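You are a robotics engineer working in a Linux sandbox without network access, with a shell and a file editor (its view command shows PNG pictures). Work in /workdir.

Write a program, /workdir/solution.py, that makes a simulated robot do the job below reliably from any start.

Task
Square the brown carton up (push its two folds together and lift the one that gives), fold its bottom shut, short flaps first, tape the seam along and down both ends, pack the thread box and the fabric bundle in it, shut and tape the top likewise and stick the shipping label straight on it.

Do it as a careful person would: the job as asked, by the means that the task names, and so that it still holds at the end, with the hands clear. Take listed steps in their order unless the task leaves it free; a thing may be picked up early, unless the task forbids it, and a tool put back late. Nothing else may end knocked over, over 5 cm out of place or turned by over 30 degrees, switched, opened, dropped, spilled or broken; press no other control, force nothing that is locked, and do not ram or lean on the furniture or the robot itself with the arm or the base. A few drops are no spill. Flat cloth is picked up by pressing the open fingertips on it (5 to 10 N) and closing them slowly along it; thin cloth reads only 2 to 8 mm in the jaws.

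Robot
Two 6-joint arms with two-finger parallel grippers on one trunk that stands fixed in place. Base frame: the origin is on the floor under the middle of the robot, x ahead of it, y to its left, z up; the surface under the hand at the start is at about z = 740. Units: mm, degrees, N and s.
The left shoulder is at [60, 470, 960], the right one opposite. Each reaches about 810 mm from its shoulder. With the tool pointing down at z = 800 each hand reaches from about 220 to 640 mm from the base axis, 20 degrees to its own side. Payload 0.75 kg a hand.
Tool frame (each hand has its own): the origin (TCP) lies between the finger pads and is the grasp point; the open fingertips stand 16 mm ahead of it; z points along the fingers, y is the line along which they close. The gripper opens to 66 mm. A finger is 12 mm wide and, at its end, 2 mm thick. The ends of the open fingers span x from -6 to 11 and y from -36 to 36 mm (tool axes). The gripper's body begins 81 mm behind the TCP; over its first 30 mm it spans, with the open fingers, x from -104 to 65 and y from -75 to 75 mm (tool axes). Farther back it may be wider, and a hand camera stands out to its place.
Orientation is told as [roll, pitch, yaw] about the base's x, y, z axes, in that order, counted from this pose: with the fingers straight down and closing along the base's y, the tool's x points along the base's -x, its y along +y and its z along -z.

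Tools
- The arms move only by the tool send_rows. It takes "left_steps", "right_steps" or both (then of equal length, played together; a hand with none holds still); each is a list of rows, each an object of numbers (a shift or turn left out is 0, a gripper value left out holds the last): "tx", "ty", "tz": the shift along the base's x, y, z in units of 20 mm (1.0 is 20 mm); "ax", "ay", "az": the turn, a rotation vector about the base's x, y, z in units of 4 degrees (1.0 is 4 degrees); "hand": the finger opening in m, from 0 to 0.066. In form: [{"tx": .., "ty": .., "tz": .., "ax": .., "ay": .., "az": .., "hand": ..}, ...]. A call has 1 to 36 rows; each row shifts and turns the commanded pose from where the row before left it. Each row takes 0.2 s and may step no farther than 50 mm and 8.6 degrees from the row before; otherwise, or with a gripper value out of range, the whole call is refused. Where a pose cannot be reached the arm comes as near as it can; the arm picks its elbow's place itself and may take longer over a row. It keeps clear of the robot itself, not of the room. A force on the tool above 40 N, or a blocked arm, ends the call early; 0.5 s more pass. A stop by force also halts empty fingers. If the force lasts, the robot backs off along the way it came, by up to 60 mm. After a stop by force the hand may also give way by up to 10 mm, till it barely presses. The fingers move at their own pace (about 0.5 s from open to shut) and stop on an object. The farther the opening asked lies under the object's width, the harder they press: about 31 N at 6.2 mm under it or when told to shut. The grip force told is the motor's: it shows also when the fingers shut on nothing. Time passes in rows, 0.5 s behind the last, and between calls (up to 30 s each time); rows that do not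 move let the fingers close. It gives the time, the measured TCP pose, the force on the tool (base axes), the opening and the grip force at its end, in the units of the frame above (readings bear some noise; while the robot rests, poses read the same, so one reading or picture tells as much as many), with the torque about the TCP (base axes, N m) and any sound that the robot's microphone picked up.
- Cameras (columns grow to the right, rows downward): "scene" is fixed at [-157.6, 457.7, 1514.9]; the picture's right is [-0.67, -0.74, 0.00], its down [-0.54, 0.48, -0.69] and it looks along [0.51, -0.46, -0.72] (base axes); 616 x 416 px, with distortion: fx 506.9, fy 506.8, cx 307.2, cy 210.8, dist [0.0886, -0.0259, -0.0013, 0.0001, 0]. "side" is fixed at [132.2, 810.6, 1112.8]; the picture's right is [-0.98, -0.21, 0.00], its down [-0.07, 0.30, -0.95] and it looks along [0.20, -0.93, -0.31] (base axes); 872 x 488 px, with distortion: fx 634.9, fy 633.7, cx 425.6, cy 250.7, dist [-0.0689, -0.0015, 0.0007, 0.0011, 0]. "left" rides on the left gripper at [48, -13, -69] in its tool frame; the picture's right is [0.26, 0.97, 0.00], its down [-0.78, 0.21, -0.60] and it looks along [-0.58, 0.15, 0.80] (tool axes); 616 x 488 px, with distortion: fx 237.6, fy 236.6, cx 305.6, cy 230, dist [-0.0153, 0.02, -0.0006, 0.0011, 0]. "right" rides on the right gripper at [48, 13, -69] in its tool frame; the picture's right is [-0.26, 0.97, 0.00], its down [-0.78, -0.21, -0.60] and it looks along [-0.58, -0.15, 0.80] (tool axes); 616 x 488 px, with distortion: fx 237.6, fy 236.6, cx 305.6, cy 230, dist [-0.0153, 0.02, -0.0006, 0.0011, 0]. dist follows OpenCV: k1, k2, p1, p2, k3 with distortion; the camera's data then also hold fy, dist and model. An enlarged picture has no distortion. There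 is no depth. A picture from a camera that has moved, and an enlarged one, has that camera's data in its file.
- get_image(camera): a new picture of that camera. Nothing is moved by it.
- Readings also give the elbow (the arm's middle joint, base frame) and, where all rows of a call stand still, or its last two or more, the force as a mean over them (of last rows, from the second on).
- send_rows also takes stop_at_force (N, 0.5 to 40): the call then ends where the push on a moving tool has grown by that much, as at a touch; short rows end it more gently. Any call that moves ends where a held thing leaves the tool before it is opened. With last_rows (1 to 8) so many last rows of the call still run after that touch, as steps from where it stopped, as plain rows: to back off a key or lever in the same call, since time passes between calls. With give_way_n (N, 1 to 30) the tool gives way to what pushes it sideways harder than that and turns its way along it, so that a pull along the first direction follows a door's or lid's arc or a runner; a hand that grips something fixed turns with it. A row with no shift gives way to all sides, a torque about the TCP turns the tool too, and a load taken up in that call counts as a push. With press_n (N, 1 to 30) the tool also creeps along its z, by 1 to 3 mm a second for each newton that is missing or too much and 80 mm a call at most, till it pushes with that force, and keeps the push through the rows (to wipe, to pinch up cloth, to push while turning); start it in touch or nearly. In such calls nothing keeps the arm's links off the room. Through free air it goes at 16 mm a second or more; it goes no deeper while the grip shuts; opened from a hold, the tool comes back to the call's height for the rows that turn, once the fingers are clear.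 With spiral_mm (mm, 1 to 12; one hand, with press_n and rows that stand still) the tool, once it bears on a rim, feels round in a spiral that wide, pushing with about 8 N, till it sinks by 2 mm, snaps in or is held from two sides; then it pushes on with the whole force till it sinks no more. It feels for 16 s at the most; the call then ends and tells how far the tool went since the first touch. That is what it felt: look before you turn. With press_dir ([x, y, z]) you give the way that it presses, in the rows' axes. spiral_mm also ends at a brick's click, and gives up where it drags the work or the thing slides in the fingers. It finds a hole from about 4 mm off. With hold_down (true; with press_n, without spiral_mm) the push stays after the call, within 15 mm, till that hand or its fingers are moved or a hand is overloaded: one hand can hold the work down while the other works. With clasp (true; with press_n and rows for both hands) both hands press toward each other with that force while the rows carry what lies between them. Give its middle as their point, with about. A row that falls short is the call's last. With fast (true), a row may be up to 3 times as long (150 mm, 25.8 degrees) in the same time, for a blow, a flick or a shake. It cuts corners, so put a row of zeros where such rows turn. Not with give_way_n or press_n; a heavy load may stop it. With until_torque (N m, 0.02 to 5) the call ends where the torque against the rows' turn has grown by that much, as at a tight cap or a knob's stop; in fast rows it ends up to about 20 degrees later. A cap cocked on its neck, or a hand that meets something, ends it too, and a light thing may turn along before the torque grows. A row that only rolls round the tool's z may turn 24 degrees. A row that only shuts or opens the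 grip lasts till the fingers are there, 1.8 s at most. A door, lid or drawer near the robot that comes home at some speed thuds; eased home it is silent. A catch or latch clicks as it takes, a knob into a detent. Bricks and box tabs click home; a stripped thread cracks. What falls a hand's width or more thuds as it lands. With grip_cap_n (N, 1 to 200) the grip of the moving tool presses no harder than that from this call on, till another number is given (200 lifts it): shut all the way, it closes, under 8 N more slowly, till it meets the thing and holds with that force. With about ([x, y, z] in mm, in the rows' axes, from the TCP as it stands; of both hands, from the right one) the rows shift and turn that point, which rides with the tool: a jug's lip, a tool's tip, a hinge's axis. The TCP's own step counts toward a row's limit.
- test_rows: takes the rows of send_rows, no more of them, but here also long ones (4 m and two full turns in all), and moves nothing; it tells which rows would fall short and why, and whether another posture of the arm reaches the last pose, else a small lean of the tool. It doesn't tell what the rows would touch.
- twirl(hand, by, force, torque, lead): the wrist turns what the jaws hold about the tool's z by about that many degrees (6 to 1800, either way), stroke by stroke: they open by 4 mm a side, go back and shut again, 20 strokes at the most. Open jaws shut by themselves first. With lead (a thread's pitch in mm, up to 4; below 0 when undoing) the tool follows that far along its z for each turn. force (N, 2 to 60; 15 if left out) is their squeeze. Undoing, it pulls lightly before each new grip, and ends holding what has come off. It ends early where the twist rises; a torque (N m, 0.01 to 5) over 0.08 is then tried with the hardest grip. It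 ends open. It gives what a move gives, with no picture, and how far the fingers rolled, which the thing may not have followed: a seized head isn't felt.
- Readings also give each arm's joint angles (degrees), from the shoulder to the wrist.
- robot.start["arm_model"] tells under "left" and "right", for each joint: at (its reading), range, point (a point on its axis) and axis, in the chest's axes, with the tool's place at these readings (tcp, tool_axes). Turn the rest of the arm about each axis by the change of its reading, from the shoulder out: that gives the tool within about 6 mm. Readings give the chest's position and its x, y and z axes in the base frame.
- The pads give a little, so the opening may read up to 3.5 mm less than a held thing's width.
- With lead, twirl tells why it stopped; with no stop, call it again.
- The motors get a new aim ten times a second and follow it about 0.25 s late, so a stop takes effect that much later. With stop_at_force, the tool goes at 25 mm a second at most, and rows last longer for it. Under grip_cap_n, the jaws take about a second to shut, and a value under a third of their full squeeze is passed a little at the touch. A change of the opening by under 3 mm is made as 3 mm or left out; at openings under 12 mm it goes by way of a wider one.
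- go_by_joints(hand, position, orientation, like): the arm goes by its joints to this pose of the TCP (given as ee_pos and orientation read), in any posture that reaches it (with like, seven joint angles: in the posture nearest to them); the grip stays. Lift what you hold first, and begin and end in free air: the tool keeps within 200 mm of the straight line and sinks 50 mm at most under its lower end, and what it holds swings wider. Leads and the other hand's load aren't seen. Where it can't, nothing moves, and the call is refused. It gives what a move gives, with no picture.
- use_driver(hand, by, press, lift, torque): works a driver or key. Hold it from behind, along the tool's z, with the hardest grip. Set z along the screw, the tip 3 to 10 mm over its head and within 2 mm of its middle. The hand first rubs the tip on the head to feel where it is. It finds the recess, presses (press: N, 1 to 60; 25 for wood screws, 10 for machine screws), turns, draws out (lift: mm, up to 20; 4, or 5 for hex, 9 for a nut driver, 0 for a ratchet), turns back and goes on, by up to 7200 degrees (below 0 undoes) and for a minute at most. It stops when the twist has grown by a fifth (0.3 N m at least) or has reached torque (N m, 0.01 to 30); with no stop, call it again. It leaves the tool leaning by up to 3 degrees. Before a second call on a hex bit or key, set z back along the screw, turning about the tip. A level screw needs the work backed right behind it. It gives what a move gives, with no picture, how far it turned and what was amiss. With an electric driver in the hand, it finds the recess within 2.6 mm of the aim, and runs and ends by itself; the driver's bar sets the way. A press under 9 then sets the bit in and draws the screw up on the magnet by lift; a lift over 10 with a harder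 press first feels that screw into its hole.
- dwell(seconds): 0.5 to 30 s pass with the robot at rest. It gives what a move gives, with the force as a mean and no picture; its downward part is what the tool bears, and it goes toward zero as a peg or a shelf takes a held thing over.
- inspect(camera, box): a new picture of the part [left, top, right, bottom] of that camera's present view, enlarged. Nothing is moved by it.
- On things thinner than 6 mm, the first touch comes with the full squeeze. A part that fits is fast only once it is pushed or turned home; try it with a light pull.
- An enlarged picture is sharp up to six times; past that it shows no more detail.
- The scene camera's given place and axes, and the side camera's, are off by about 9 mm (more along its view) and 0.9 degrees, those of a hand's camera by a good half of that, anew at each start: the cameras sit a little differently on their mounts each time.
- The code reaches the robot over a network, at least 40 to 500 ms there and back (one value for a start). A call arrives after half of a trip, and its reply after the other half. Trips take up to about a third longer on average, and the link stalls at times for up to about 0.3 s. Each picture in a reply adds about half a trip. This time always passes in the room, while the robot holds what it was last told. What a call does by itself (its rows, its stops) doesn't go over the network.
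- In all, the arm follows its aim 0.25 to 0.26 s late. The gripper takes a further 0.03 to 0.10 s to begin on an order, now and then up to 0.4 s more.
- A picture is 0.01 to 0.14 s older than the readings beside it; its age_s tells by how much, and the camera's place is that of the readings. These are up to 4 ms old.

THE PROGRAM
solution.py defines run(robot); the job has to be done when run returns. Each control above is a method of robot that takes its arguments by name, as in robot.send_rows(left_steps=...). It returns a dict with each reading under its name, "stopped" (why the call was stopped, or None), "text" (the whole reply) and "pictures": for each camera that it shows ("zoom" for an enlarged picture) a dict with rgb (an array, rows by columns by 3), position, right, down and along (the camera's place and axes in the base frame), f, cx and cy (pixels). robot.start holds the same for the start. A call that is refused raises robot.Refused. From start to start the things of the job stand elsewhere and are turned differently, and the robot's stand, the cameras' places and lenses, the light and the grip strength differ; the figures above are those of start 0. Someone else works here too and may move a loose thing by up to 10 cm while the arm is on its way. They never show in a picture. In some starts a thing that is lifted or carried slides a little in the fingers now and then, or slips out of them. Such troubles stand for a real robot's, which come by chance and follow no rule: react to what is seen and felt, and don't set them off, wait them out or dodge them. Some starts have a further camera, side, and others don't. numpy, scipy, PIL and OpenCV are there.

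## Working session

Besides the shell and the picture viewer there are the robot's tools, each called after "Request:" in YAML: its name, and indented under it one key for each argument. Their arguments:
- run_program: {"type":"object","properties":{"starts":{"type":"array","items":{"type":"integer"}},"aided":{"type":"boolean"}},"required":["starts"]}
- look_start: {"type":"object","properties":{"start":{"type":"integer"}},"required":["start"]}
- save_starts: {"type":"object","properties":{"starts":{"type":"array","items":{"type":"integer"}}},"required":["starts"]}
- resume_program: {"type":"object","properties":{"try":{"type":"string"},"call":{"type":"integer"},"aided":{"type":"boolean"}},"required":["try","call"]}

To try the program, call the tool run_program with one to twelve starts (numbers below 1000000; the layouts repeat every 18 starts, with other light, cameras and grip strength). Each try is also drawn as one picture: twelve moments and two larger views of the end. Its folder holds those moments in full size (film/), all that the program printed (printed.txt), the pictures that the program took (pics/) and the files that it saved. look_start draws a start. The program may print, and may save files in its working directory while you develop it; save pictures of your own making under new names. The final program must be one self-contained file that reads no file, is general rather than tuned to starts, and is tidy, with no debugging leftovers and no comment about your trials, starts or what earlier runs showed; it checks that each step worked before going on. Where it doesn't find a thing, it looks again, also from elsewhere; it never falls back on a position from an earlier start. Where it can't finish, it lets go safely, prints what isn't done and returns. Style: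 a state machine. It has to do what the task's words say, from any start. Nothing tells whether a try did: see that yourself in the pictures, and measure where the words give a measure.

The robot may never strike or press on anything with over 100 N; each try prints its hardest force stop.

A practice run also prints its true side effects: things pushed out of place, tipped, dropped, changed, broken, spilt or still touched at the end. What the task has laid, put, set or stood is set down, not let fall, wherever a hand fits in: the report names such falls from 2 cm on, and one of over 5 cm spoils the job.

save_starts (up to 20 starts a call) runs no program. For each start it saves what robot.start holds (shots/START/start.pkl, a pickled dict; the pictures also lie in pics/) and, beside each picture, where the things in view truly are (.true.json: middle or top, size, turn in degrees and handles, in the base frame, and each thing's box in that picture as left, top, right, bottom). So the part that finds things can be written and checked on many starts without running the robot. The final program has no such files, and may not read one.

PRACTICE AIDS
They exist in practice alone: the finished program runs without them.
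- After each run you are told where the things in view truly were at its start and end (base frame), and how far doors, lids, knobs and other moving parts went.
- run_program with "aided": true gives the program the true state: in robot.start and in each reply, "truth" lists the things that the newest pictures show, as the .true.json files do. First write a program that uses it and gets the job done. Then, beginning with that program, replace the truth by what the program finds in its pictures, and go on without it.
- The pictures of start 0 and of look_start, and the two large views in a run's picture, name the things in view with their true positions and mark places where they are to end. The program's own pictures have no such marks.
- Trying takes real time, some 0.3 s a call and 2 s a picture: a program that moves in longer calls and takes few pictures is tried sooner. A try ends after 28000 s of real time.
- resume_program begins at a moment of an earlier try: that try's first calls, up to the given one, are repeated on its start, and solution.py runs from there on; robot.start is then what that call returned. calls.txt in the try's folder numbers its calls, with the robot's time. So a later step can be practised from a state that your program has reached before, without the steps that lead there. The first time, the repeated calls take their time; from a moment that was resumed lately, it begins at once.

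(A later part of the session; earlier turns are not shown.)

View /tmp/a.png

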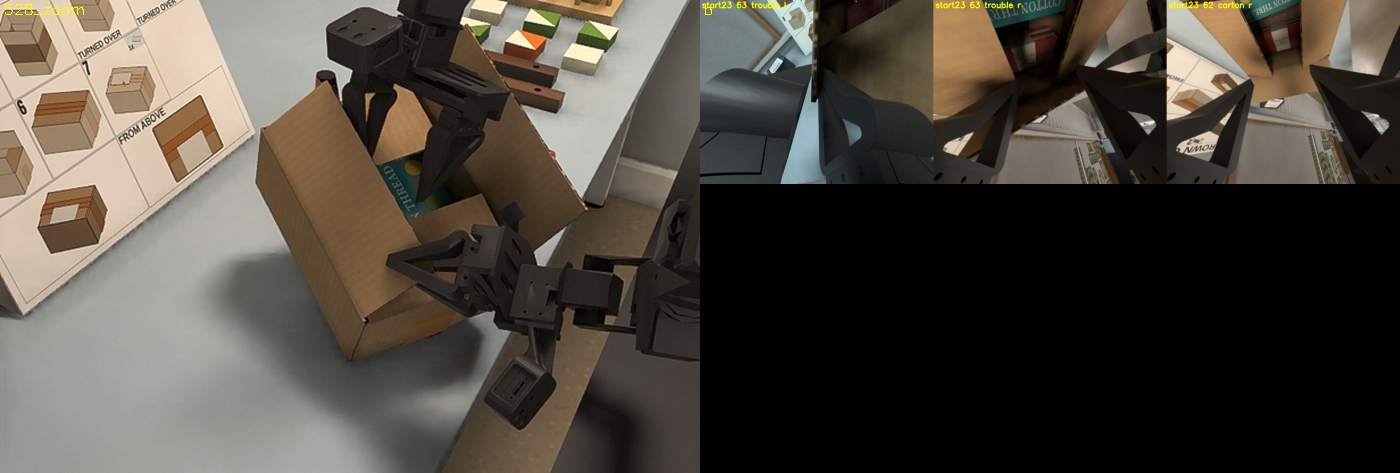

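```bash
cd /workdir && wc -l src/*.py dev/*.py && cat src/a_geometry.py src/b_arms.py src/c_things.py
```

```text
   136 src/a_geometry.py
   329 src/b_arms.py
   117 src/c_things.py
   256 src/d_view.py
   155 src/e_eyes.py
   143 src/f_open.py
   193 src/g_shut.py
   267 src/h_tape.py
   147 src/i_pack.py
   101 src/j_label.py
   113 src/z_run.py
    52 dev/dry.py
    51 dev/ex.py
    74 dev/fit0.py
    35 dev/fit1.py
    16 dev/fr.py
    23 dev/gx.py
    37 dev/hand.py
    36 dev/kin.py
    21 dev/lk.py
    18 dev/mont.py
    15 dev/obst.py
    14 dev/t4.py
   122 dev/te.py
    22 dev/tp.py
    23 dev/vz.py
   138 dev/xl.py
  2654 total
from collections import Counter, namedtuple
from copy import copy
from itertools import product

import cv2
import numpy as np
from scipy.linalg import block_diag
from scipy.spatial.transform import Rotation

# ---------------------------------------------------------------- geometry

EX, EY, EZ = np.eye(3)
DOWN = np.diag([-1.0, 1.0, -1.0])  # tool axes with the fingers straight down
TABLE = 740.0
HANDS = ("left", "right")
SIDE = {"left": 1.0, "right": -1.0}


def vec(*v):
    return np.array(v, float)


def unit(v):
    return np.asarray(v, float) / np.linalg.norm(v)


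def sin(degrees):
    return np.sin(np.radians(degrees))


def cos(degrees):
    return np.cos(np.radians(degrees))


def wrap(degrees, period=360.0):
    return (degrees + period / 2) % period - period / 2


def turn(v):
    """Rotation matrix of a rotation vector in degrees."""
    angle = np.linalg.norm(v)
    if angle < 1e-12:
        return np.eye(3)
    x, y, z = np.asarray(v, float) / angle
    k = np.array([[0, -z, y], [z, 0, -x], [-y, x, 0]])
    return np.eye(3) + sin(angle) * k + (1 - cos(angle)) * k @ k


def turn_of(matrix):
    """Rotation vector, in degrees, of a rotation matrix."""
    return np.degrees(Rotation.from_matrix(matrix).as_rotvec())


def rx(a):
    return turn((a, 0, 0))


def ry(a):
    return turn((0, a, 0))


def rz(a):
    return turn((0, 0, a))


def axes(z, x=None, y=None):
    """Axes with the given z, and x or y as near to the given one as can be."""
    z = unit(z)
    if x is None:
        x = np.cross(y, z)
    x = unit(x - z * (z @ x))
    return np.column_stack([x, np.cross(z, x), z])


def heading(v):
    return float(np.degrees(np.arctan2(v[1], v[0])))


class Pose:
    """A place p and axes R; `a @ b` is pose b, given in a, seen from outside a.

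    A hand's pose may also hold the push that it is to give there: a force and its moment about p.
    """

    def __init__(self, p=(0, 0, 0), R=None, push=(0, 0, 0, 0, 0, 0)):
        self.p = np.array(p, float)
        self.R = np.eye(3) if R is None else np.array(R, float)
        self.push = np.array(push, float)

    def __matmul__(self, other):
        return Pose(self.p + self.R @ other.p, self.R @ other.R)

    def __call__(self, points):
        return self.p + np.asarray(points, float) @ self.R.T

    def inv(self):
        return Pose(-self.R.T @ self.p, self.R.T)

    def shifted(self, v):
        return Pose(self.p + v, self.R, self.push)

    def pushing(self, force, point=None):
        lever = np.zeros(3) if point is None else point - self.p
        return Pose(self.p, self.R, np.r_[force, np.cross(lever, force)])

    def turned(self, v, about=None):
        about = self.p if about is None else about
        return Pose(about + turn(v) @ (self.p - about), turn(v) @ self.R)

    def toward(self, other, share):
        spin = turn(share * turn_of(other.R @ self.R.T))
        return Pose(self.p + share * (other.p - self.p), spin @ self.R, self.push + share * (other.push - self.push))

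    def gap(self, other):
        """Distance and angle to another pose."""
        return np.linalg.norm(other.p - self.p), np.linalg.norm(turn_of(other.R @ self.R.T))

    @property
    def yaw(self):
        return heading(self.R[:, 0])


def flat_pose(x, y, yaw, z=TABLE):
    return Pose((x, y, z), rz(yaw))


def block(low, high):
    """The eight corners of a box."""
    return np.array([(x, y, z) for x in (low[0], high[0]) for y in (low[1], high[1])
                     for z in (low[2], high[2])], float)


def drum(x, y, radius, bottom, top, sides=20):
    """Corners of a prism that stands for an upright cylinder."""
    a = np.arange(sides) * 360.0 / sides
    return np.array([(x + radius * cos(b), y + radius * sin(b), z) for b in a for z in (bottom, top)])
# ---------------------------------------------------------------- arms

TIP = 16.0        # fingertips ahead of the TCP
WIDE = 66.0       # widest opening
FOREARM, WRIST = 300.0, 199.7
UPPER_ARM = vec(60, 0, 300)
LINK_TO_TOOL = np.array([[0, 0, 1.0], [0, 1, 0], [-1, 0, 0]])
STIFFNESS = vec(145, 210, 430, 55, 60, 22)  # N m per radian
JOINT_RANGE = np.array([[-175, 175], [-104, 70], [2, 178], [-175, 175], [-105, 126], [-175, 175.0]])

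HAND_OUTLINE = np.vstack([block(*part) for part in (
    ((-28, -75, -106), (25, 75, -84)), ((-25, -28, -210), (25, 28, -150)), ((-104, -22, -128), (-62, 22, -81)),
    ((44, -22, -84), (65, 22, -64)), ((-14, -60, -45), (18, 60, -45)), ((-5, -36, 0), (5, 36, TIP)))])
HAND_BALLS = np.array([(0, 0, -10), (0, 45, -92), (0, -45, -92), (-75, 0, -105), (40, 0, -80), (0, 0, -170)])
BALL = 37.0           # the radius of these balls, which fill the hand
CLUTTER = TABLE + 80  # all that lies about is lower than this


class Trouble(Exception):
    """A step did not come out as it should."""


def shoulder(hand):
    return vec(60, 470 * SIDE[hand], 960)


def links(hand, q):
    """Axes of the upper arm, the forearm and the hand at the joint angles q."""
    s = -SIDE[hand]
    upper = rz(s * q[0]) @ ry(q[1])
    fore = upper @ ry(q[2] - 90)
    return upper, fore, fore @ rx(s * q[3]) @ ry(q[4]) @ rx(s * q[5])


def forward(hand, q):
    """Tool pose at the joint angles q."""
    upper, fore, link = links(hand, q)
    p = shoulder(hand) + upper @ UPPER_ARM + fore[:, 0] * FOREARM + link[:, 0] * WRIST
    return Pose(p, link @ LINK_TO_TOOL)


def inverse(hand, pose):
    """Joint angles for a tool pose (elbow up, wrist bent forward), or None out of reach."""
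    s = -SIDE[hand]
    link = pose.R @ LINK_TO_TOOL.T
    wrist = pose.p - WRIST * link[:, 0] - shoulder(hand)
    out, span, upper = np.hypot(*wrist[:2]), np.linalg.norm(wrist), np.linalg.norm(UPPER_ARM)
    bend = (upper ** 2 + span ** 2 - FOREARM ** 2) / (2 * upper * span)
    if abs(bend) > 1:
        return None
    rise = np.degrees(np.arctan2(wrist[2], out) + np.arccos(bend))
    lean = 90 - rise - np.degrees(np.arctan2(UPPER_ARM[0], UPPER_ARM[2]))
    pitch = -heading((out - upper * cos(rise), wrist[2] - upper * sin(rise)))
    m = (rz(heading(wrist)) @ ry(pitch)).T @ link
    return vec(s * heading(wrist), lean, pitch - lean + 90, s * heading((-m[2, 0], m[1, 0])),
               np.degrees(np.arccos(np.clip(m[0, 0], -1, 1))), s * heading((m[0, 2], m[0, 1])))


def skew(hand, q, offsets):
    """Where the tool is, seen from where it is read, if the joints truly stand by these offsets beyond q."""
    return forward(hand, q).inv() @ forward(hand, q + offsets)


def ease(hand, pose):
    """Degrees to spare at the tightest joint, a stretched arm and a straight wrist included."""
    q = inverse(hand, pose)
    if q is None:
        return -90.0
    return float(min((q - JOINT_RANGE[:, 0]).min(), (JOINT_RANGE[:, 1] - q).min(), q[4] - 8, q[2] - 18))


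def easiest(hand, way, holds, enough=15.0):
    """The first of the holds with which the hand follows a thing's way with ease, else the best."""
    return max(holds, key=lambda hold: min(enough, *(ease(hand, pose @ hold) for pose in way)))


def slack(hand, q, trend):
    """By how much the soft joints must be told beyond q: their sag, and their friction along the trend."""
    upper, fore, link = links(hand, np.r_[0, q[1:]])
    load = (upper @ UPPER_ARM)[0] / 300 + 0.55 * fore[0, 0] + 0.15 * link[0, 0]
    sag = vec(0, -1.32 * load, -0.3 * fore[0, 0], 0, 0, 0)
    return sag + 0.9 * trend * vec(0.17, 0.42 + 0.67 * abs(load), 0.42, 0.24, 0.28, 0.17)


def strain(hand, q, push):
    """By how much the joints must be told beyond q for the tool to give a push."""
    s = -SIDE[hand]
    upper, fore, link = links(hand, q)
    from_wrist = WRIST * link[:, 0]
    from_elbow = from_wrist + FOREARM * fore[:, 0]
    levers = [from_elbow + upper @ UPPER_ARM] * 2 + [from_elbow] + [from_wrist] * 3
    hinges = [s * EZ, upper[:, 1], upper[:, 1], s * fore[:, 0], (fore @ rx(s * q[3]))[:, 1], s * link[:, 0]]
    torques = np.sum(hinges * (np.cross(levers, push[:3]) + push[3:]), axis=1) / 1000
    return np.degrees(torques / STIFFNESS)


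def tool(point, R, at=(0, 0, TIP)):
    """The tool pose with axes R that has its own point `at` (the fingertips' middle) at `point`."""
    return Pose(np.asarray(point, float) - R @ np.asarray(at, float), R)


def leaning(toward, angle, camera):
    """Tool axes, fingers down, with the wrist leaning toward one side and the camera on another."""
    return axes(-unit(toward) * sin(angle) - EZ * cos(angle), x=camera)


def line(start, goal, count):
    return [start.toward(goal, (i + 1) / count) for i in range(count)]


def rows_for(start, goal, step=25.0, spin=6.0):
    distance, angle = start.gap(goal)
    return int(np.ceil(max(distance / step, angle / spin, np.linalg.norm((goal.push - start.push)[:3]) / 2.5)))


def sweep(hand, start, goal):
    """The poses from start to goal with the joints turning evenly; None if either is out of reach."""
    a, b = inverse(hand, start), inverse(hand, goal)
    if a is None or b is None:
        return None
    probe = [forward(hand, a + (b - a) * i / 12) for i in range(13)]
    gaps = np.array([p.gap(q) for p, q in zip(probe, probe[1:])]).max(0) * 12
    count = 1 + int(max(gaps[0] / 38, gaps[1] / 7.5))
    return [forward(hand, a + (b - a) * (i + 1) / count) for i in range(count)]


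def room_between(paths):
    """The least gap between the hands on two paths that are played together."""
    rows = range(max(map(len, paths.values())))
    a, b = (np.array([path[min(i, len(path) - 1)](HAND_BALLS) for i in rows]) for path in paths.values())
    return np.linalg.norm(a[:, :, None] - b[:, None], axis=3).min() - 2 * BALL


class Drive:
    """Turns the poses wanted of one hand into the poses that it has to be told."""

    def __init__(self, hand):
        self.hand = hand
        self.weight, self.weight_at, self.offsets = 0.0, np.zeros(3), np.zeros(6)
        self.told = self.bias = self.give = self.q = self.trend = None

    def restart(self, reading):
        self.told, self.bias, self.give = reading, Pose(), Pose()
        self.q, self.trend = inverse(self.hand, reading), np.zeros(6)

    def follow(self, pose):
        q = inverse(self.hand, pose)
        if q is not None:
            q = q - self.offsets
            strained = q + strain(self.hand, q, pose.push + pose.pushing(self.weight * EZ, pose(self.weight_at)).push)
            change = wrap(strained - (strained if self.q is None else self.q))
            moved = np.abs(change) > 0.2
            self.trend = np.where(moved, np.sign(change), self.trend)
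            self.q = strained - np.where(moved, 0, change)
            told = strained + slack(self.hand, q, self.trend)
            self.give = pose.inv() @ forward(self.hand, told)
        led = pose @ self.give
        return Pose(led.p + self.bias.p, led.R @ self.bias.R)

    def learn(self, pose):
        """The hand, free of touch, has come to this pose for what it was told."""
        self.q, self.bias = None, Pose()
        plain = self.follow(pose)
        self.bias = Pose(self.told.p - plain.p, plain.R.T @ self.told.R)


class Arms:
    """Moves both arms; keeps where the hands are (at) and the poses last wanted (aim)."""

    def __init__(self, robot):
        self.robot = robot
        self.reading, self.at, self.force, self.opening, self.joints = {}, {}, {}, {}, {}
        self.drives = {h: Drive(h) for h in HANDS}
        self.sounds = []
        self.obstacle = Pose(), np.zeros(3)  # the carton: its place on the table, and how far it reaches from there
        self.read(robot.start)
        self.aim = dict(self.at)
        for h, drive in self.drives.items():
            drive.restart(self.reading[h])
            drive.told = drive.follow(self.at[h])

    def read(self, reply):
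        self.reply = reply
        self.sounds += str(reply.get("heard") or "").replace(",", " ").split()
        for hand in HANDS:
            angles = Rotation.from_euler("xyz", reply[hand + "_orientation"], degrees=True)
            self.reading[hand] = Pose(reply[hand + "_ee_pos"], angles.as_matrix() @ DOWN)
            self.force[hand] = vec(*reply[hand + "_ft_force"])
            self.opening[hand] = reply[hand + "_grip_width"]
            self.joints[hand] = np.delete(reply[hand + "_joint angles"], 2)
            self.at[hand] = self.reading[hand] @ skew(hand, self.joints[hand], self.drives[hand].offsets)

    def correct(self, hand, offsets):
        """From now on the joints are taken to stand by these offsets beyond their readings. Nothing moves."""
        drive, aim = self.drives[hand], self.aim[hand]
        change = skew(hand, self.joints[hand] + drive.offsets, offsets - drive.offsets)
        drive.offsets, self.at[hand] = offsets, self.at[hand] @ change
        self.aim[hand] = Pose((aim @ change).p, aim.R @ change.R, aim.push)

    def tip(self, hand):
        return self.at[hand]((0, 0, TIP))

    def lead(self, hand):
        """How far the wanted place lies from the one that is read."""
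        return self.aim[hand].p - self.at[hand].p

    def carry(self, hand, weight, at=(0, 0, 0)):
        """From now on the hand bears this weight at this point of its own."""
        self.drives[hand].weight, self.drives[hand].weight_at = weight, np.asarray(at, float)

    def play(self, paths, grips=None, **options):
        """Runs a row or more for each pose of the paths. Returns whether all rows ran."""
        grips = grips or {}
        rows = {h: [] for h in paths}
        longest = max(map(len, paths.values()))
        for poses in zip(*(path + path[-1:] * (longest - len(path)) for path in paths.values())):
            legs = {h: (self.drives[h].told, self.drives[h].follow(p)) for h, p in zip(paths, poses)}
            parts = 1 + int(max(max(d / 49, a / 8.4) for d, a in (a.gap(b) for a, b in legs.values())))
            for h, (before, after) in legs.items():
                step = np.r_[(after.p - before.p) / 20, turn_of(after.R @ before.R.T) / 4] / parts
                row = dict(zip(("tx", "ty", "tz", "ax", "ay", "az"), step.tolist()))
                if h in grips:
                    row["hand"] = float(np.clip(grips[h], 0, WIDE)) / 1000
                rows[h] += [row] * parts
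                self.drives[h].told = after
        self.aim.update({h: path[-1] for h, path in paths.items()})
        for first in range(0, len(next(iter(rows.values()))), 36):
            self.read(self.robot.send_rows(**{h + "_steps": r[first:first + 36] for h, r in rows.items()}, **options))
            if self.reply["stopped"] or any("out of reach" in key for key in self.reply):
                self.aim = dict(self.at)
                for h in HANDS:
                    self.drives[h].restart(self.reading[h])
                if "left the tool" in (self.reply["stopped"] or ""):
                    raise Trouble("a thing slipped out of the fingers")
                return False
        return True

    def move(self, goals, step=25.0, spin=6.0, rows=1, grips=None, **options):
        """Takes the hands together, on straight lines, through their poses (one or a list each)."""
        goals = {h: g if isinstance(g, list) else [g] for h, g in goals.items()}
        paths = {h: [self.aim[h]] for h in goals}
        for leg in zip(*goals.values()):
            count = max(rows, *(rows_for(paths[h][-1], goal, step, spin) for h, goal in zip(goals, leg)))
            for h, goal in zip(goals, leg):
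                paths[h] += line(paths[h][-1], goal, count)
        return self.play({h: p[1:] for h, p in paths.items()}, grips, **options)

    def shift(self, shifts, **options):
        return self.move({h: self.aim[h].shifted(v) for h, v in shifts.items()}, **options)

    def grip(self, grips, rows=4, **options):
        return self.move({h: self.aim[h] for h in grips}, rows=rows, grips=grips, **options)

    def swing(self, goals, grips=None):
        """Takes the hands through free air with their joints turning evenly."""
        paths = {h: sweep(h, self.aim[h], goal) for h, goal in goals.items()}
        return self.play(paths, grips) if all(paths.values()) else self.move(goals, grips=grips)

    def clearance(self, poses):
        """How near a hand comes, at these poses, to the carton or to what lies about."""
        points = np.vstack([pose(HAND_OUTLINE) for pose in poses])
        place, reach = self.obstacle
        beyond = np.abs(place.inv()(points)) - reach
        distances = np.linalg.norm(np.maximum(beyond, 0), axis=1) + np.minimum(beyond.max(axis=1), 0)
        return min(distances.min(), points[:, 2].min() - CLUTTER)

    def route(self, hand, goal, margin):
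        """A way to the goal: straight up, across and straight down, no higher than it has to be."""
        start, best = Pose(self.aim[hand].p, self.aim[hand].R), None
        for up, down in sorted(product(range(0, 201, 40), repeat=2), key=sum):
            high, over = start.shifted(up * EZ), goal.shifted(down * EZ)
            across = sweep(hand, high, over)
            if across and min(ease(hand, high) if up else 1, ease(hand, over) if down else 1) > 0:
                room = self.clearance([high] + across)
                if best is None or room > best[0] + 2:
                    best = room, line(start, high, up // 20) + across + [over] + line(over, goal, down // 20)
                if room > margin:
                    break
        if best is None:
            raise Trouble("the %s hand cannot get there" % hand)
        return best[1]

    def travel(self, goals, grips=None, margin=20.0):
        """Takes the hands to free places, clear of the carton and of each other, and settles them there."""
        for _ in range(3):
            paths = {h: self.route(h, goal, margin) for h, goal in goals.items()}
            if len(paths) > 1:
                timings = [{**paths, h: [self.aim[h]] * wait + paths[h]} for wait in (0, 4, 8, 16) for h in HANDS]
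                paths = max(timings, key=lambda timing: min(round(room_between(timing)), 35))
            if self.play(paths, grips):
                return self.settle(goals)
            self.shift({h: 25 * EZ for h in goals})
            self.settle(goals)
        raise Trouble("the way is blocked")

    def settle(self, hands, within=3.0):
        """In free air: learns what is left of the joints' give and corrects for it."""
        goals = {h: self.aim[h] for h in hands}
        for _ in range(2):
            off = {h: g for h, g in goals.items() if max(g.gap(self.at[h]) * vec(1, 2.5)) > within}
            for h in off:
                self.drives[h].learn(self.at[h])
                self.aim[h] = self.at[h]
            if not off or not self.move(off, rows=2, step=12):
                return

    def trim(self, hand, direction, within=3.0):
        """In touch with something: corrects what the hand lacks along a direction in which it is free."""
        for _ in range(2 if within > 2 else 4):
            lack = self.lead(hand) @ direction
            if abs(lack) < within:
                return
            self.drives[hand].bias.p += np.clip(lack, -15, 15) * direction
            self.move({hand: self.aim[hand]}, rows=2)

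    def feel(self, ways, reach, step=3.0):
        """Steps each hand along its way till it stays behind, and aims it there. Returns whether all did."""
        ways = dict(ways)
        for _ in range(int(reach / step)):
            before = dict(self.at)
            if not self.shift({h: step * way for h, way in ways.items()}):
                return False
            for h, way in list(ways.items()):
                if (self.at[h].p - before[h].p) @ way < 0.45 * step and self.lead(h) @ way > 0.6 * step:
                    self.aim[h] = self.aim[h].shifted(-(self.lead(h) @ way) * way)
                    del ways[h]
            if not ways:
                return True
        return False
# ---------------------------------------------------------------- the things of the job

CARD = 3.5                      # thickness of the carton's board
HALF = vec(105, 75)             # half the inner length and width
HEIGHT = 101.0                  # of the walls
FLAP = 76.0
# A standing carton's frame has its origin level with the upper hinges, x along the seam and away from the robot.
# Each upper flap: its turn about z, the hinge's distance and height, half its length.
FLAPS = {"left": (0, 75, 0, 102), "right": (180, 75, 0, 102), "far": (-90, 105, -4, 72), "near": (90, 105, -4, 72)}


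def flap(name, angle):
    """A flap's frame: x along its hinge, y out through it, z to its edge. It is upright at 0 and shut at 90."""
    spin, out, height, _ = FLAPS[name]
    return Pose(R=rz(spin)) @ Pose((0, out, height), rx(angle))


# The tape gun's frame has its origin in its middle, x along the handle to the nose and z up as it lies.
ROLLER = vec(141.5, -50.5, 0)
ROLLER_RADIUS = 12.0
GUN_PITCH = 54.5  # by which it tips in the hand as it is lifted
GUN_WEIGHT, GUN_BALANCE = 4.0, vec(20, 0, 0)
NOSE_DOWN = np.array([[0, 1.0, 0], [0, 0, -1], [-1, 0, 0]])  # its axes, upright over the seam, in the carton's frame


# What a camera is to find is given as flat, convex faces: an array of faces by corners by coordinates.

def box_faces(low, high):
    return block(low, high)[[[0, 1, 3, 2], [4, 6, 7, 5], [0, 4, 5, 1], [2, 3, 7, 6], [1, 5, 7, 3]]]


def carton_faces(wall, upper, lower=0.0):
    """The standing carton with its short walls at this angle to the long ones, and its flaps at these angles."""
    slant, faces = vec(cos(wall), sin(wall), 0), []
    for (spin, _, height, half), angle in zip(FLAPS.values(), upper):
        long, side = height == 0, cos(spin) - sin(spin)
        along, out = (EX, side * EY) if long else (slant, side * vec(sin(wall), -cos(wall), 0))
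        middle = side * (HALF[1] * slant if long else HALF[0] * EX) - HEIGHT / 2 * EZ
        spans = [(middle + CARD / 2 * out + HEIGHT / 2 * EZ, -HEIGHT * EZ, half + 4.5)]
        for up, bend in ((EZ, angle), (-EZ, lower)):
            root = middle + (HEIGHT / 2 + height) * up + CARD / 2 * (cos(bend) * out + sin(bend) * up)
            spans.append((root, FLAP * (cos(bend) * up - sin(bend) * out), half))
        faces += [[root - width * along, root + width * along, root + span + width * along, root + span - width * along]
                  for root, span, width in spans]
    return np.array(faces)


def lying_faces(wall):
    """The open carton on a long wall: its frame has its origin under that wall's middle and x along the bore."""
    wall = max(wall, 0)
    middle = Pose((-HEIGHT / 2, -HALF[1] * cos(wall), CARD + HALF[1] * sin(wall)), axes(-EX, x=-EY))
    return middle(carton_faces(wall, np.zeros(4)))


def tipped_faces(*flaps):
    """The carton on a short wall: its frame has its origin in its middle and x toward the taped bottom."""
    return Pose(-HEIGHT / 2 * EX, axes(-EX, x=EZ))(carton_faces(90, flaps, 90))


def gun_faces():
    """The gun's red parts: its handle and the hub of its roll."""
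    handle = box_faces((-153, -27, -16), (-23, -7, 14))
    return np.vstack([handle[:, [0, 1, 2, 3] + [3] * 16], [drum(36, 9.5, 36, 26, 26)[::2]]])


def web_faces():
    """The tape where it comes to the gun's roller and runs round it."""
    path = [ROLLER[:2] + ROLLER_RADIUS * vec(cos(a), sin(a)) for a in np.linspace(-145, 40, 8)]
    path.insert(0, path[0] + (-23, 33))
    return np.array([[(*a, -23.5), (*a, 23.5), (*b, 23.5), (*b, -23.5)] for a, b in zip(path, path[1:])])


def finger_faces(opening, back=36.0):
    """Both fingers, from their tips so far back, in the tool's frame."""
    tip = [(x, y, TIP) for x in (-3.3, 7.4) for y in (0, 2)]
    base = [(x, y, TIP - back) for x in (-3.3 - 0.16 * back, 7.4 + 0.25 * back) for y in (0, 2 + 0.35 * back)]
    finger = (np.array(base + tip) + (0, opening / 2, 0))[[[0, 1, 5, 4], [2, 3, 7, 6], [0, 2, 6, 4], [1, 3, 7, 5]]]
    return np.vstack([finger, finger * (1, -1, 1)])


class Shape:
    """A thing that stands on the table, told by values: its x, y and yaw, then the angles of its hinges.

    own(*angles) gives its faces in its own frame, which is at this height. The angles are mostly near one of the
    usual sets, by about their spreads; those with a range may be anywhere in it.
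    """

    def __init__(self, own, height, colour, period=180, usual=((),), spreads=(), ranges=()):
        self.own, self.height, self.colour, self.period, self.usual = own, height, colour, period, usual
        self.spreads, self.ranges = vec(20, 20, 10, *spreads), dict(ranges)

    def pose(self, values):
        return flat_pose(*values[:3], self.height)

    def faces(self, values):
        return self.pose(values)(self.own(*values[3:]))


def standing(height, lower):
    usual = [(90, 0, 0, 0, 0), (90, -22, -32, -5, -5), (90, -22, -32, 76, 76), (90, 53, 53, 80, 80), (90, 90, 90, 90, 90)]
    return Shape(lambda wall, *flaps: carton_faces(wall, flaps, lower), height, "brown", 180, usual, (3, 10, 10, 10, 10),
                 dict.fromkeys(range(4, 8), range(-42, 91, 6)))


STANCES = {
    "lying": Shape(lying_faces, TABLE, "brown", 180, [(0,), (22,), (55,), (88,)], [12], {3: range(0, 101, 10)}),
    "bottom": standing(TABLE + FLAP - 1 + HEIGHT, 0),
    "tipped": Shape(tipped_faces, TABLE + CARD + HALF[0], "brown", 360, [(0, 0, 0, 0)], [4] * 4),
    "top": standing(TABLE + CARD + HEIGHT, 90)}
TALLEST = {"lying": 160, "bottom": 256, "tipped": 220, "top": 184}
THINGS = {
    "thread box": Shape(lambda: box_faces((-62.5, -26, 0), (62.5, 26, 44)), TABLE, "teal"),
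    "fabric bundle": Shape(lambda: np.vstack([box_faces((x, -27, 31), (x + 46, 27, 38)) for x in (-65, 19)]), TABLE, "red"),
    "tape gun": Shape(gun_faces, TABLE + 29, "red", 360),
    "label": Shape(lambda: box_faces((-57, -38, 0), (57, 38, 0))[4:], TABLE + 75, "white")}
STUCK_LABEL = Shape(THINGS["label"].own, TABLE + 2 * CARD + HEIGHT, "white")
Held = namedtuple("Held", "faces colour spreads")  # a thing that rides with a hand: its faces in the tool's frame
```

```bash
cd /workdir && cat src/f_open.py src/z_run.py
```

```text
# ---------------------------------------------------------------- squaring the carton up

LEFT_FOLD = HALF[0] + 2.0  # the flat carton's edges, in its lying frame
RIGHT_FOLD = -HALF[0] - 2 * HALF[1] - 2.0
# A push opens the carton only if the fingertips' edges meet the folds level with the creases.
SQUEEZES = ((16, 4.2, 18), (17, 3.4, 22), (15, 5.2, 24))  # the left hand's lean, the right one's height, the push


def right_corner(wall):
    """Where the right fold is, in the lying frame, with the short walls raised by this angle."""
    return vec(0, -HALF[0] - 2 * HALF[1] * cos(wall), CARD + 2 * HALF[1] * sin(wall))


def next_when_lying(job):
    """The state that follows for a carton that lies on a long wall."""
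    if job.wall > 8:
        return stand_tube if job.wall > 83 else square_up
    if not job.opening_place:  # the left hand needs room between the carton and the label's feeder
        job.opening_place = flat_pose(np.clip(job.eyes.thing("label", "left", closely=False).p[0] - 112, 372, 430), 22, 0)
    return snap_open if max(job.box.gap(job.opening_place) / vec(17, 7)) < 1 else place_flat


def place_flat(job):
    """Drags the flat carton under both hands' fingertips to where there is room to open it."""
    arms, goal = job.arms, job.opening_place
    middle = Pose((0, -HALF[1], 0))

    def finger(hand, pose, height=0.0, push=0.0):
        spot = (pose @ middle)((0, 115 * SIDE[hand], 9 + height))
        return tool(spot, leaning(vec(-0.5, SIDE[hand], 0), 16, -EX)).pushing(-push * EZ)

    lying = job.approach("carton", lambda: {h: finger(h, job.box, 30) for h in HANDS}, dict.fromkeys(HANDS, 0))
    start, end = lying @ middle, goal @ middle
    way = [Pose(start.toward(end, min(1, 2 * s)).p, start.toward(end, s).R) @ middle.inv() for s in np.linspace(0, 1, 9)]
    job.must(arms.move({h: [finger(h, lying), finger(h, lying, push=5)] for h in HANDS}, step=9), "met something over the carton")
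    job.note("pressed")
    job.must(arms.move({h: [finger(h, pose, push=5) for pose in way] for h in HANDS}, step=12), "could not drag the carton")
    job.note("dragged")
    arms.move({h: [finger(h, goal), finger(h, goal, 40)] for h in HANDS})
    return look_at_carton


def snap_open(job):
    """Pushes the two folds together and lifts the right one, which gives, until the walls rise."""
    arms = job.arms
    lean, hover, hardest = SQUEEZES[job.retries % len(SQUEEZES)]

    def beside(hand, y, angle):
        outward = SIDE[hand] * EY
        return job.box @ tool((0, y + SIDE[hand] * 12 * cos(angle), 26), leaning(outward, angle, outward), (8, 0, TIP))

    lying = job.approach("carton", lambda: {"left": beside("left", LEFT_FOLD + 10, lean), "right": beside("right", RIGHT_FOLD - 8, 17)},
                         dict.fromkeys(HANDS, 0))
    across = lying.R[:, 1]
    arms.shift(dict.fromkeys(HANDS, -20 * EZ), step=8)
    job.must(arms.feel(dict.fromkeys(HANDS, -EZ), 30), "did not feel the table")
    job.note("down")
    right = arms.aim["right"].shifted(hover * EZ)
    arms.move({"left": arms.aim["left"].shifted(4 * EZ - 2 * across), "right": right.shifted(6 * EZ)}, step=8)
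    arms.move({"left": arms.aim["left"].shifted(-3 * EZ - 6 * across), "right": right}, step=4)
    arms.trim("right", EZ, 0.7)
    job.must(arms.feel({"left": -across}, 44, 4), "did not feel the folds")
    arms.trim("right", EZ, 0.7)
    job.note("in")
    left = arms.aim["left"].shifted(-EZ)

    def squeeze(stations, **options):
        """Takes the right fold to these angles of the walls with these pushes; the left hand leans out of their way."""
        leans = [np.interp(wall, (35, 62), (0, 24 - lean)) for wall, _ in stations]
        return arms.move({"left": [left.turned(-more * lying.R[:, 0], left((8, 0, TIP))).pushing(-0.7 * push * across - 5 * EZ)
                                   for more, (_, push) in zip(leans, stations)],
                          "right": [right.shifted(lying.R @ (right_corner(wall) - right_corner(0))).pushing(push * across)
                                    for wall, push in stations]}, **options)

    job.must(squeeze(((0, 3), (0, 9), (4.2, 13), (4.2, hardest), (4.5, hardest)), rows=3), "the folds do not give")
    job.note("snap")
    job.must(squeeze(((9, hardest - 2), (16, 11), (25, 8), (35, 7)), step=9), "the folds do not give")
    job.note("35")
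    highest = 63 if arms.lead("right") @ across < 6 else 35
    job.must(squeeze([(wall, 6) for wall in range(35, highest + 1, 4)], step=14), "the walls do not rise")
    job.note("70")
    squeeze([(wall, 2 - (highest - wall) / 12) for wall in range(highest - 11, 7, -11)], step=22)
    arms.shift({"left": 10 * across + 50 * EZ, "right": -15 * across + 60 * EZ})
    return look_at_carton


def square_up(job):
    """Bends the walls far past upright, so that they spring back to square."""
    arms = job.arms
    level = dict.fromkeys(HANDS, 0.0)  # how much higher than seen each hand has felt its support

    def slid(wall):
        """The carton goes to the right as it narrows, which makes room for the left hand."""
        room = np.clip(job.box.p[1] + 80, 0, 2 * HALF[1] * (cos(job.wall) - cos(np.clip(wall, job.wall, max(job.wall, 75)))))
        return job.box @ Pose((0, -room, 0))

    def corner(wall, push=0.0, down=0.0, height=0.0, gap=0.0):
        """The open right hand astride the upper right corner, one fingertip on the top."""
        reach = WIDE / cos(20) if wall < 70 else WIDE * (cos(20) + sin(20) * cos(wall) / sin(wall))
        spot = right_corner(wall) + (0, reach - CARD * sin(wall) - gap, CARD + level["right"] + height)
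        return (slid(wall) @ tool(spot, leaning(-EY, 20, -EX), (2, WIDE / 2, TIP))).pushing(job.box.R @ (0, push, -down))

    def blocking(wall, gap=0.0, height=2.0):
        """The left fingertips at the foot of the left wall, which keep the carton from sliding."""
        lean = np.interp(wall, (40, 88), (15, 44))
        pose = slid(wall) @ tool((0, LEFT_FOLD + 3 + gap, level["left"] + height), leaning(EY, lean, -EX), (2, 0, TIP))
        return pose.pushing(-np.clip(wall / 20, 1, 4) * (gap == 0) * job.box.R[:, 1])

    lying = job.approach("carton", lambda: {"left": blocking(job.wall, 14, 30), "right": corner(job.wall, height=26, gap=20)},
                         {"left": 0})
    first = job.wall
    job.must(arms.move({"left": blocking(first, 12, 6), "right": corner(first, height=9, gap=20)}, step=8),
             "met something beside the carton")
    job.must(arms.feel({"left": -EZ}, 27), "did not feel the table")
    level["left"] = arms.aim["left"].p[2] - blocking(first, 12, 0).p[2]
    arms.move({"left": [blocking(first, 12, 8), blocking(first, 8, 3)]}, step=4)
    job.note("under")
    walls = np.linspace(first, 92, 16)
    job.must(arms.move({"left": [blocking(a) for a in walls], "right": [corner(a, np.interp(a, (20, 60), (1, 3)), 0, 9) for a in walls]},
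                       step=12, spin=4), "the walls do not rise")
    job.note("86")
    job.must(arms.feel({"right": -EZ}, 27), "did not feel the carton's top")
    level["right"] = arms.aim["right"].p[2] - corner(92).p[2]
    job.must(arms.move({"left": blocking(90), "right": corner(97, 4, 17)}, step=4), "the walls do not rise")
    job.note("90")
    job.must(arms.move({"left": [blocking(90, 14, 14), blocking(90, 30, 50), blocking(40, 90, 170).shifted(slid(90).p - slid(40).p)]},
                       step=16), "the left hand is caught")
    job.note("left gone")
    job.must(arms.move({"right": [corner(a, 3, np.interp(a, (100, 135), (17, 10))) for a in range(100, 136, 5)]}, step=8),
             "the walls do not bend")
    job.robot.dwell(seconds=3)
    job.note("135")
    arms.move({"right": [corner(a, height=9, gap=5) for a in range(130, 79, -10)]}, step=14)
    arms.shift({"right": lying.R @ (0, -40, 50)})
    return look_at_carton


def stand_tube(job):
    """Stands the square tube up with its bottom flaps on top."""
    goal = flat_pose(np.clip(job.box.p[0] - 22, 345, 385), 0, 0)
    job.stances = ("lying", "bottom")
    stand_up(job, side_flap_holds(HALF[0], 39, 30, 19), HEIGHT / 2 + FLAP, HALF[1] + CARD, goal)
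    return look_at_carton
# ---------------------------------------------------------------- the state machine

def look_at_carton(job):
    """Sees how far the job has got."""
    stance = job.find_carton()
    if stance == "lying":
        return next_when_lying(job)
    if stance == "tipped":
        return stand_on_bottom
    job.end = stance
    return next_when_standing(job)


def start_over(job):
    """Opens the fingers, draws the hands back along them and lifts them clear."""
    arms = job.arms
    for hand in HANDS:
        arms.carry(hand, 0)
    arms.move({h: Pose(arms.at[h].p, arms.at[h].R) for h in HANDS}, rows=4,
              grips={h: arms.opening[h] + 30 for h in HANDS}, grip_cap_n=200)
    for _ in range(2):
        if arms.shift({h: (-45 * arms.at[h].R[:, 2] + 30 * EZ) * (arms.tip(h)[2] < TABLE + 280) for h in HANDS}, step=12):
            break
    arms.settle(HANDS)
    return look_at_carton


# The state that follows a trouble in a state, if not start_over: what a hand holds is first set down.
AFTER_TROUBLE = {**dict.fromkeys((take_gun, leave_seam, return_gun), lift_gun), pack: put_back, start_over: look_at_carton,
                 **dict.fromkeys((line_up_gun, tape_far_half, tape_near_half), leave_seam)}
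PATIENCE = {look_at_carton: 60, start_over: 30, snap_open: 12, place_flat: 12}  # how often a state is tried for an end of the carton, if not 7 times


class Job:
    """What the states share."""

    def __init__(self, robot):
        self.robot, self.arms = robot, Arms(robot)
        self.eyes = Eyes(robot, self.arms)
        self.stances, self.end, self.retries = ("lying",), "bottom", 0
        self.splayed, self.sealed, self.packed = set(), set(), set()
        self.strip_sounded_right, self.taken = {}, {}
        self.opening_place = self.gun_home = self.roller = self.label_hold = self.label = self.lost = None
        self.gun_hold, self.wiped = gun_hold(), False

    @property
    def box(self):
        return self.eyes.pose("carton")

    @property
    def wall(self):
        return max(self.eyes.seen["carton"].values[3], 0)

    @property
    def flaps(self):
        return dict(zip(FLAPS, self.eyes.seen["carton"].values[4:]))

    @staticmethod
    def must(worked, otherwise):
        if not worked:
            raise Trouble(otherwise)

    def find_carton(self, hands=HANDS):
        """Looks for the carton with these hands' cameras, and tells its stance."""
        possible = ("bottom", "tipped", "top") if "bottom" in self.sealed else ("lying", "bottom")
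        self.stances = (self.eyes.carton(self.stances, possible, hands),)
        return self.stances[0]

    def undone(self):
        steps = {"the bottom is not shut and taped": "bottom" in self.sealed,
                 **{"the %s is not packed" % name: name in self.packed for name in GOODS},
                 "the top is not shut and taped": "top" in self.sealed,
                 "the tape gun is not back in its place": not self.gun_home,
                 "the label is not stuck on": self.label and self.wiped,
                 "the label is not straight": not self.label or abs(wrap(self.label.yaw - self.box.yaw, 180)) < 10}
        return [step for step, done in steps.items() if not done]

    def approach(self, name, places, grips=None):
        """Takes the open hands to their places() near a thing, and looks at it again from there. Gives its pose.

        A thing that can't be seen from there is looked for anew, and trusted if that finds it where it was.
        """
        for _ in range(3):
            before, hands = self.eyes.pose(name), list(places())
            self.arms.travel(places(), dict.fromkeys(hands, WIDE))
            if not self.eyes.again(name, hands):
                lost, self.lost = self.lost, before
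                self.must(lost and lost.gap(before)[0] < 12, "the %s is no longer where it was" % name)
            if max(before.gap(self.eyes.pose(name)) / vec(18, 6)) < 1:
                self.must(self.arms.move(places(), rows=3, grips=grips), "met something near the " + name)
                self.arms.settle(hands)
                self.note("approached")
                return self.eyes.pose(name)
        raise Trouble("the %s does not keep still" % name)


def run(robot):
    job, state, visits, troubles, given_up = Job(robot), look_at_carton, Counter(), 0, False
    while state and not (given_up and state is look_at_carton):
        job.retries = visits[state, job.end]
        visits[state, job.end] += 1
        job.note(state)
        try:
            if job.retries >= PATIENCE.get(state, 7):
                given_up = True
                raise Trouble("tried too often")
            state = state(job)
        except (Trouble, robot.Refused) as trouble:
            print("%s: %s" % (state.__name__, trouble))
            job.note("trouble")
            state, troubles = AFTER_TROUBLE.get(state, start_over), troubles + 1
            given_up = given_up or troubles > 20
    print("Not done: " + "; ".join(job.undone()) if job.undone() else "Done.")
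```

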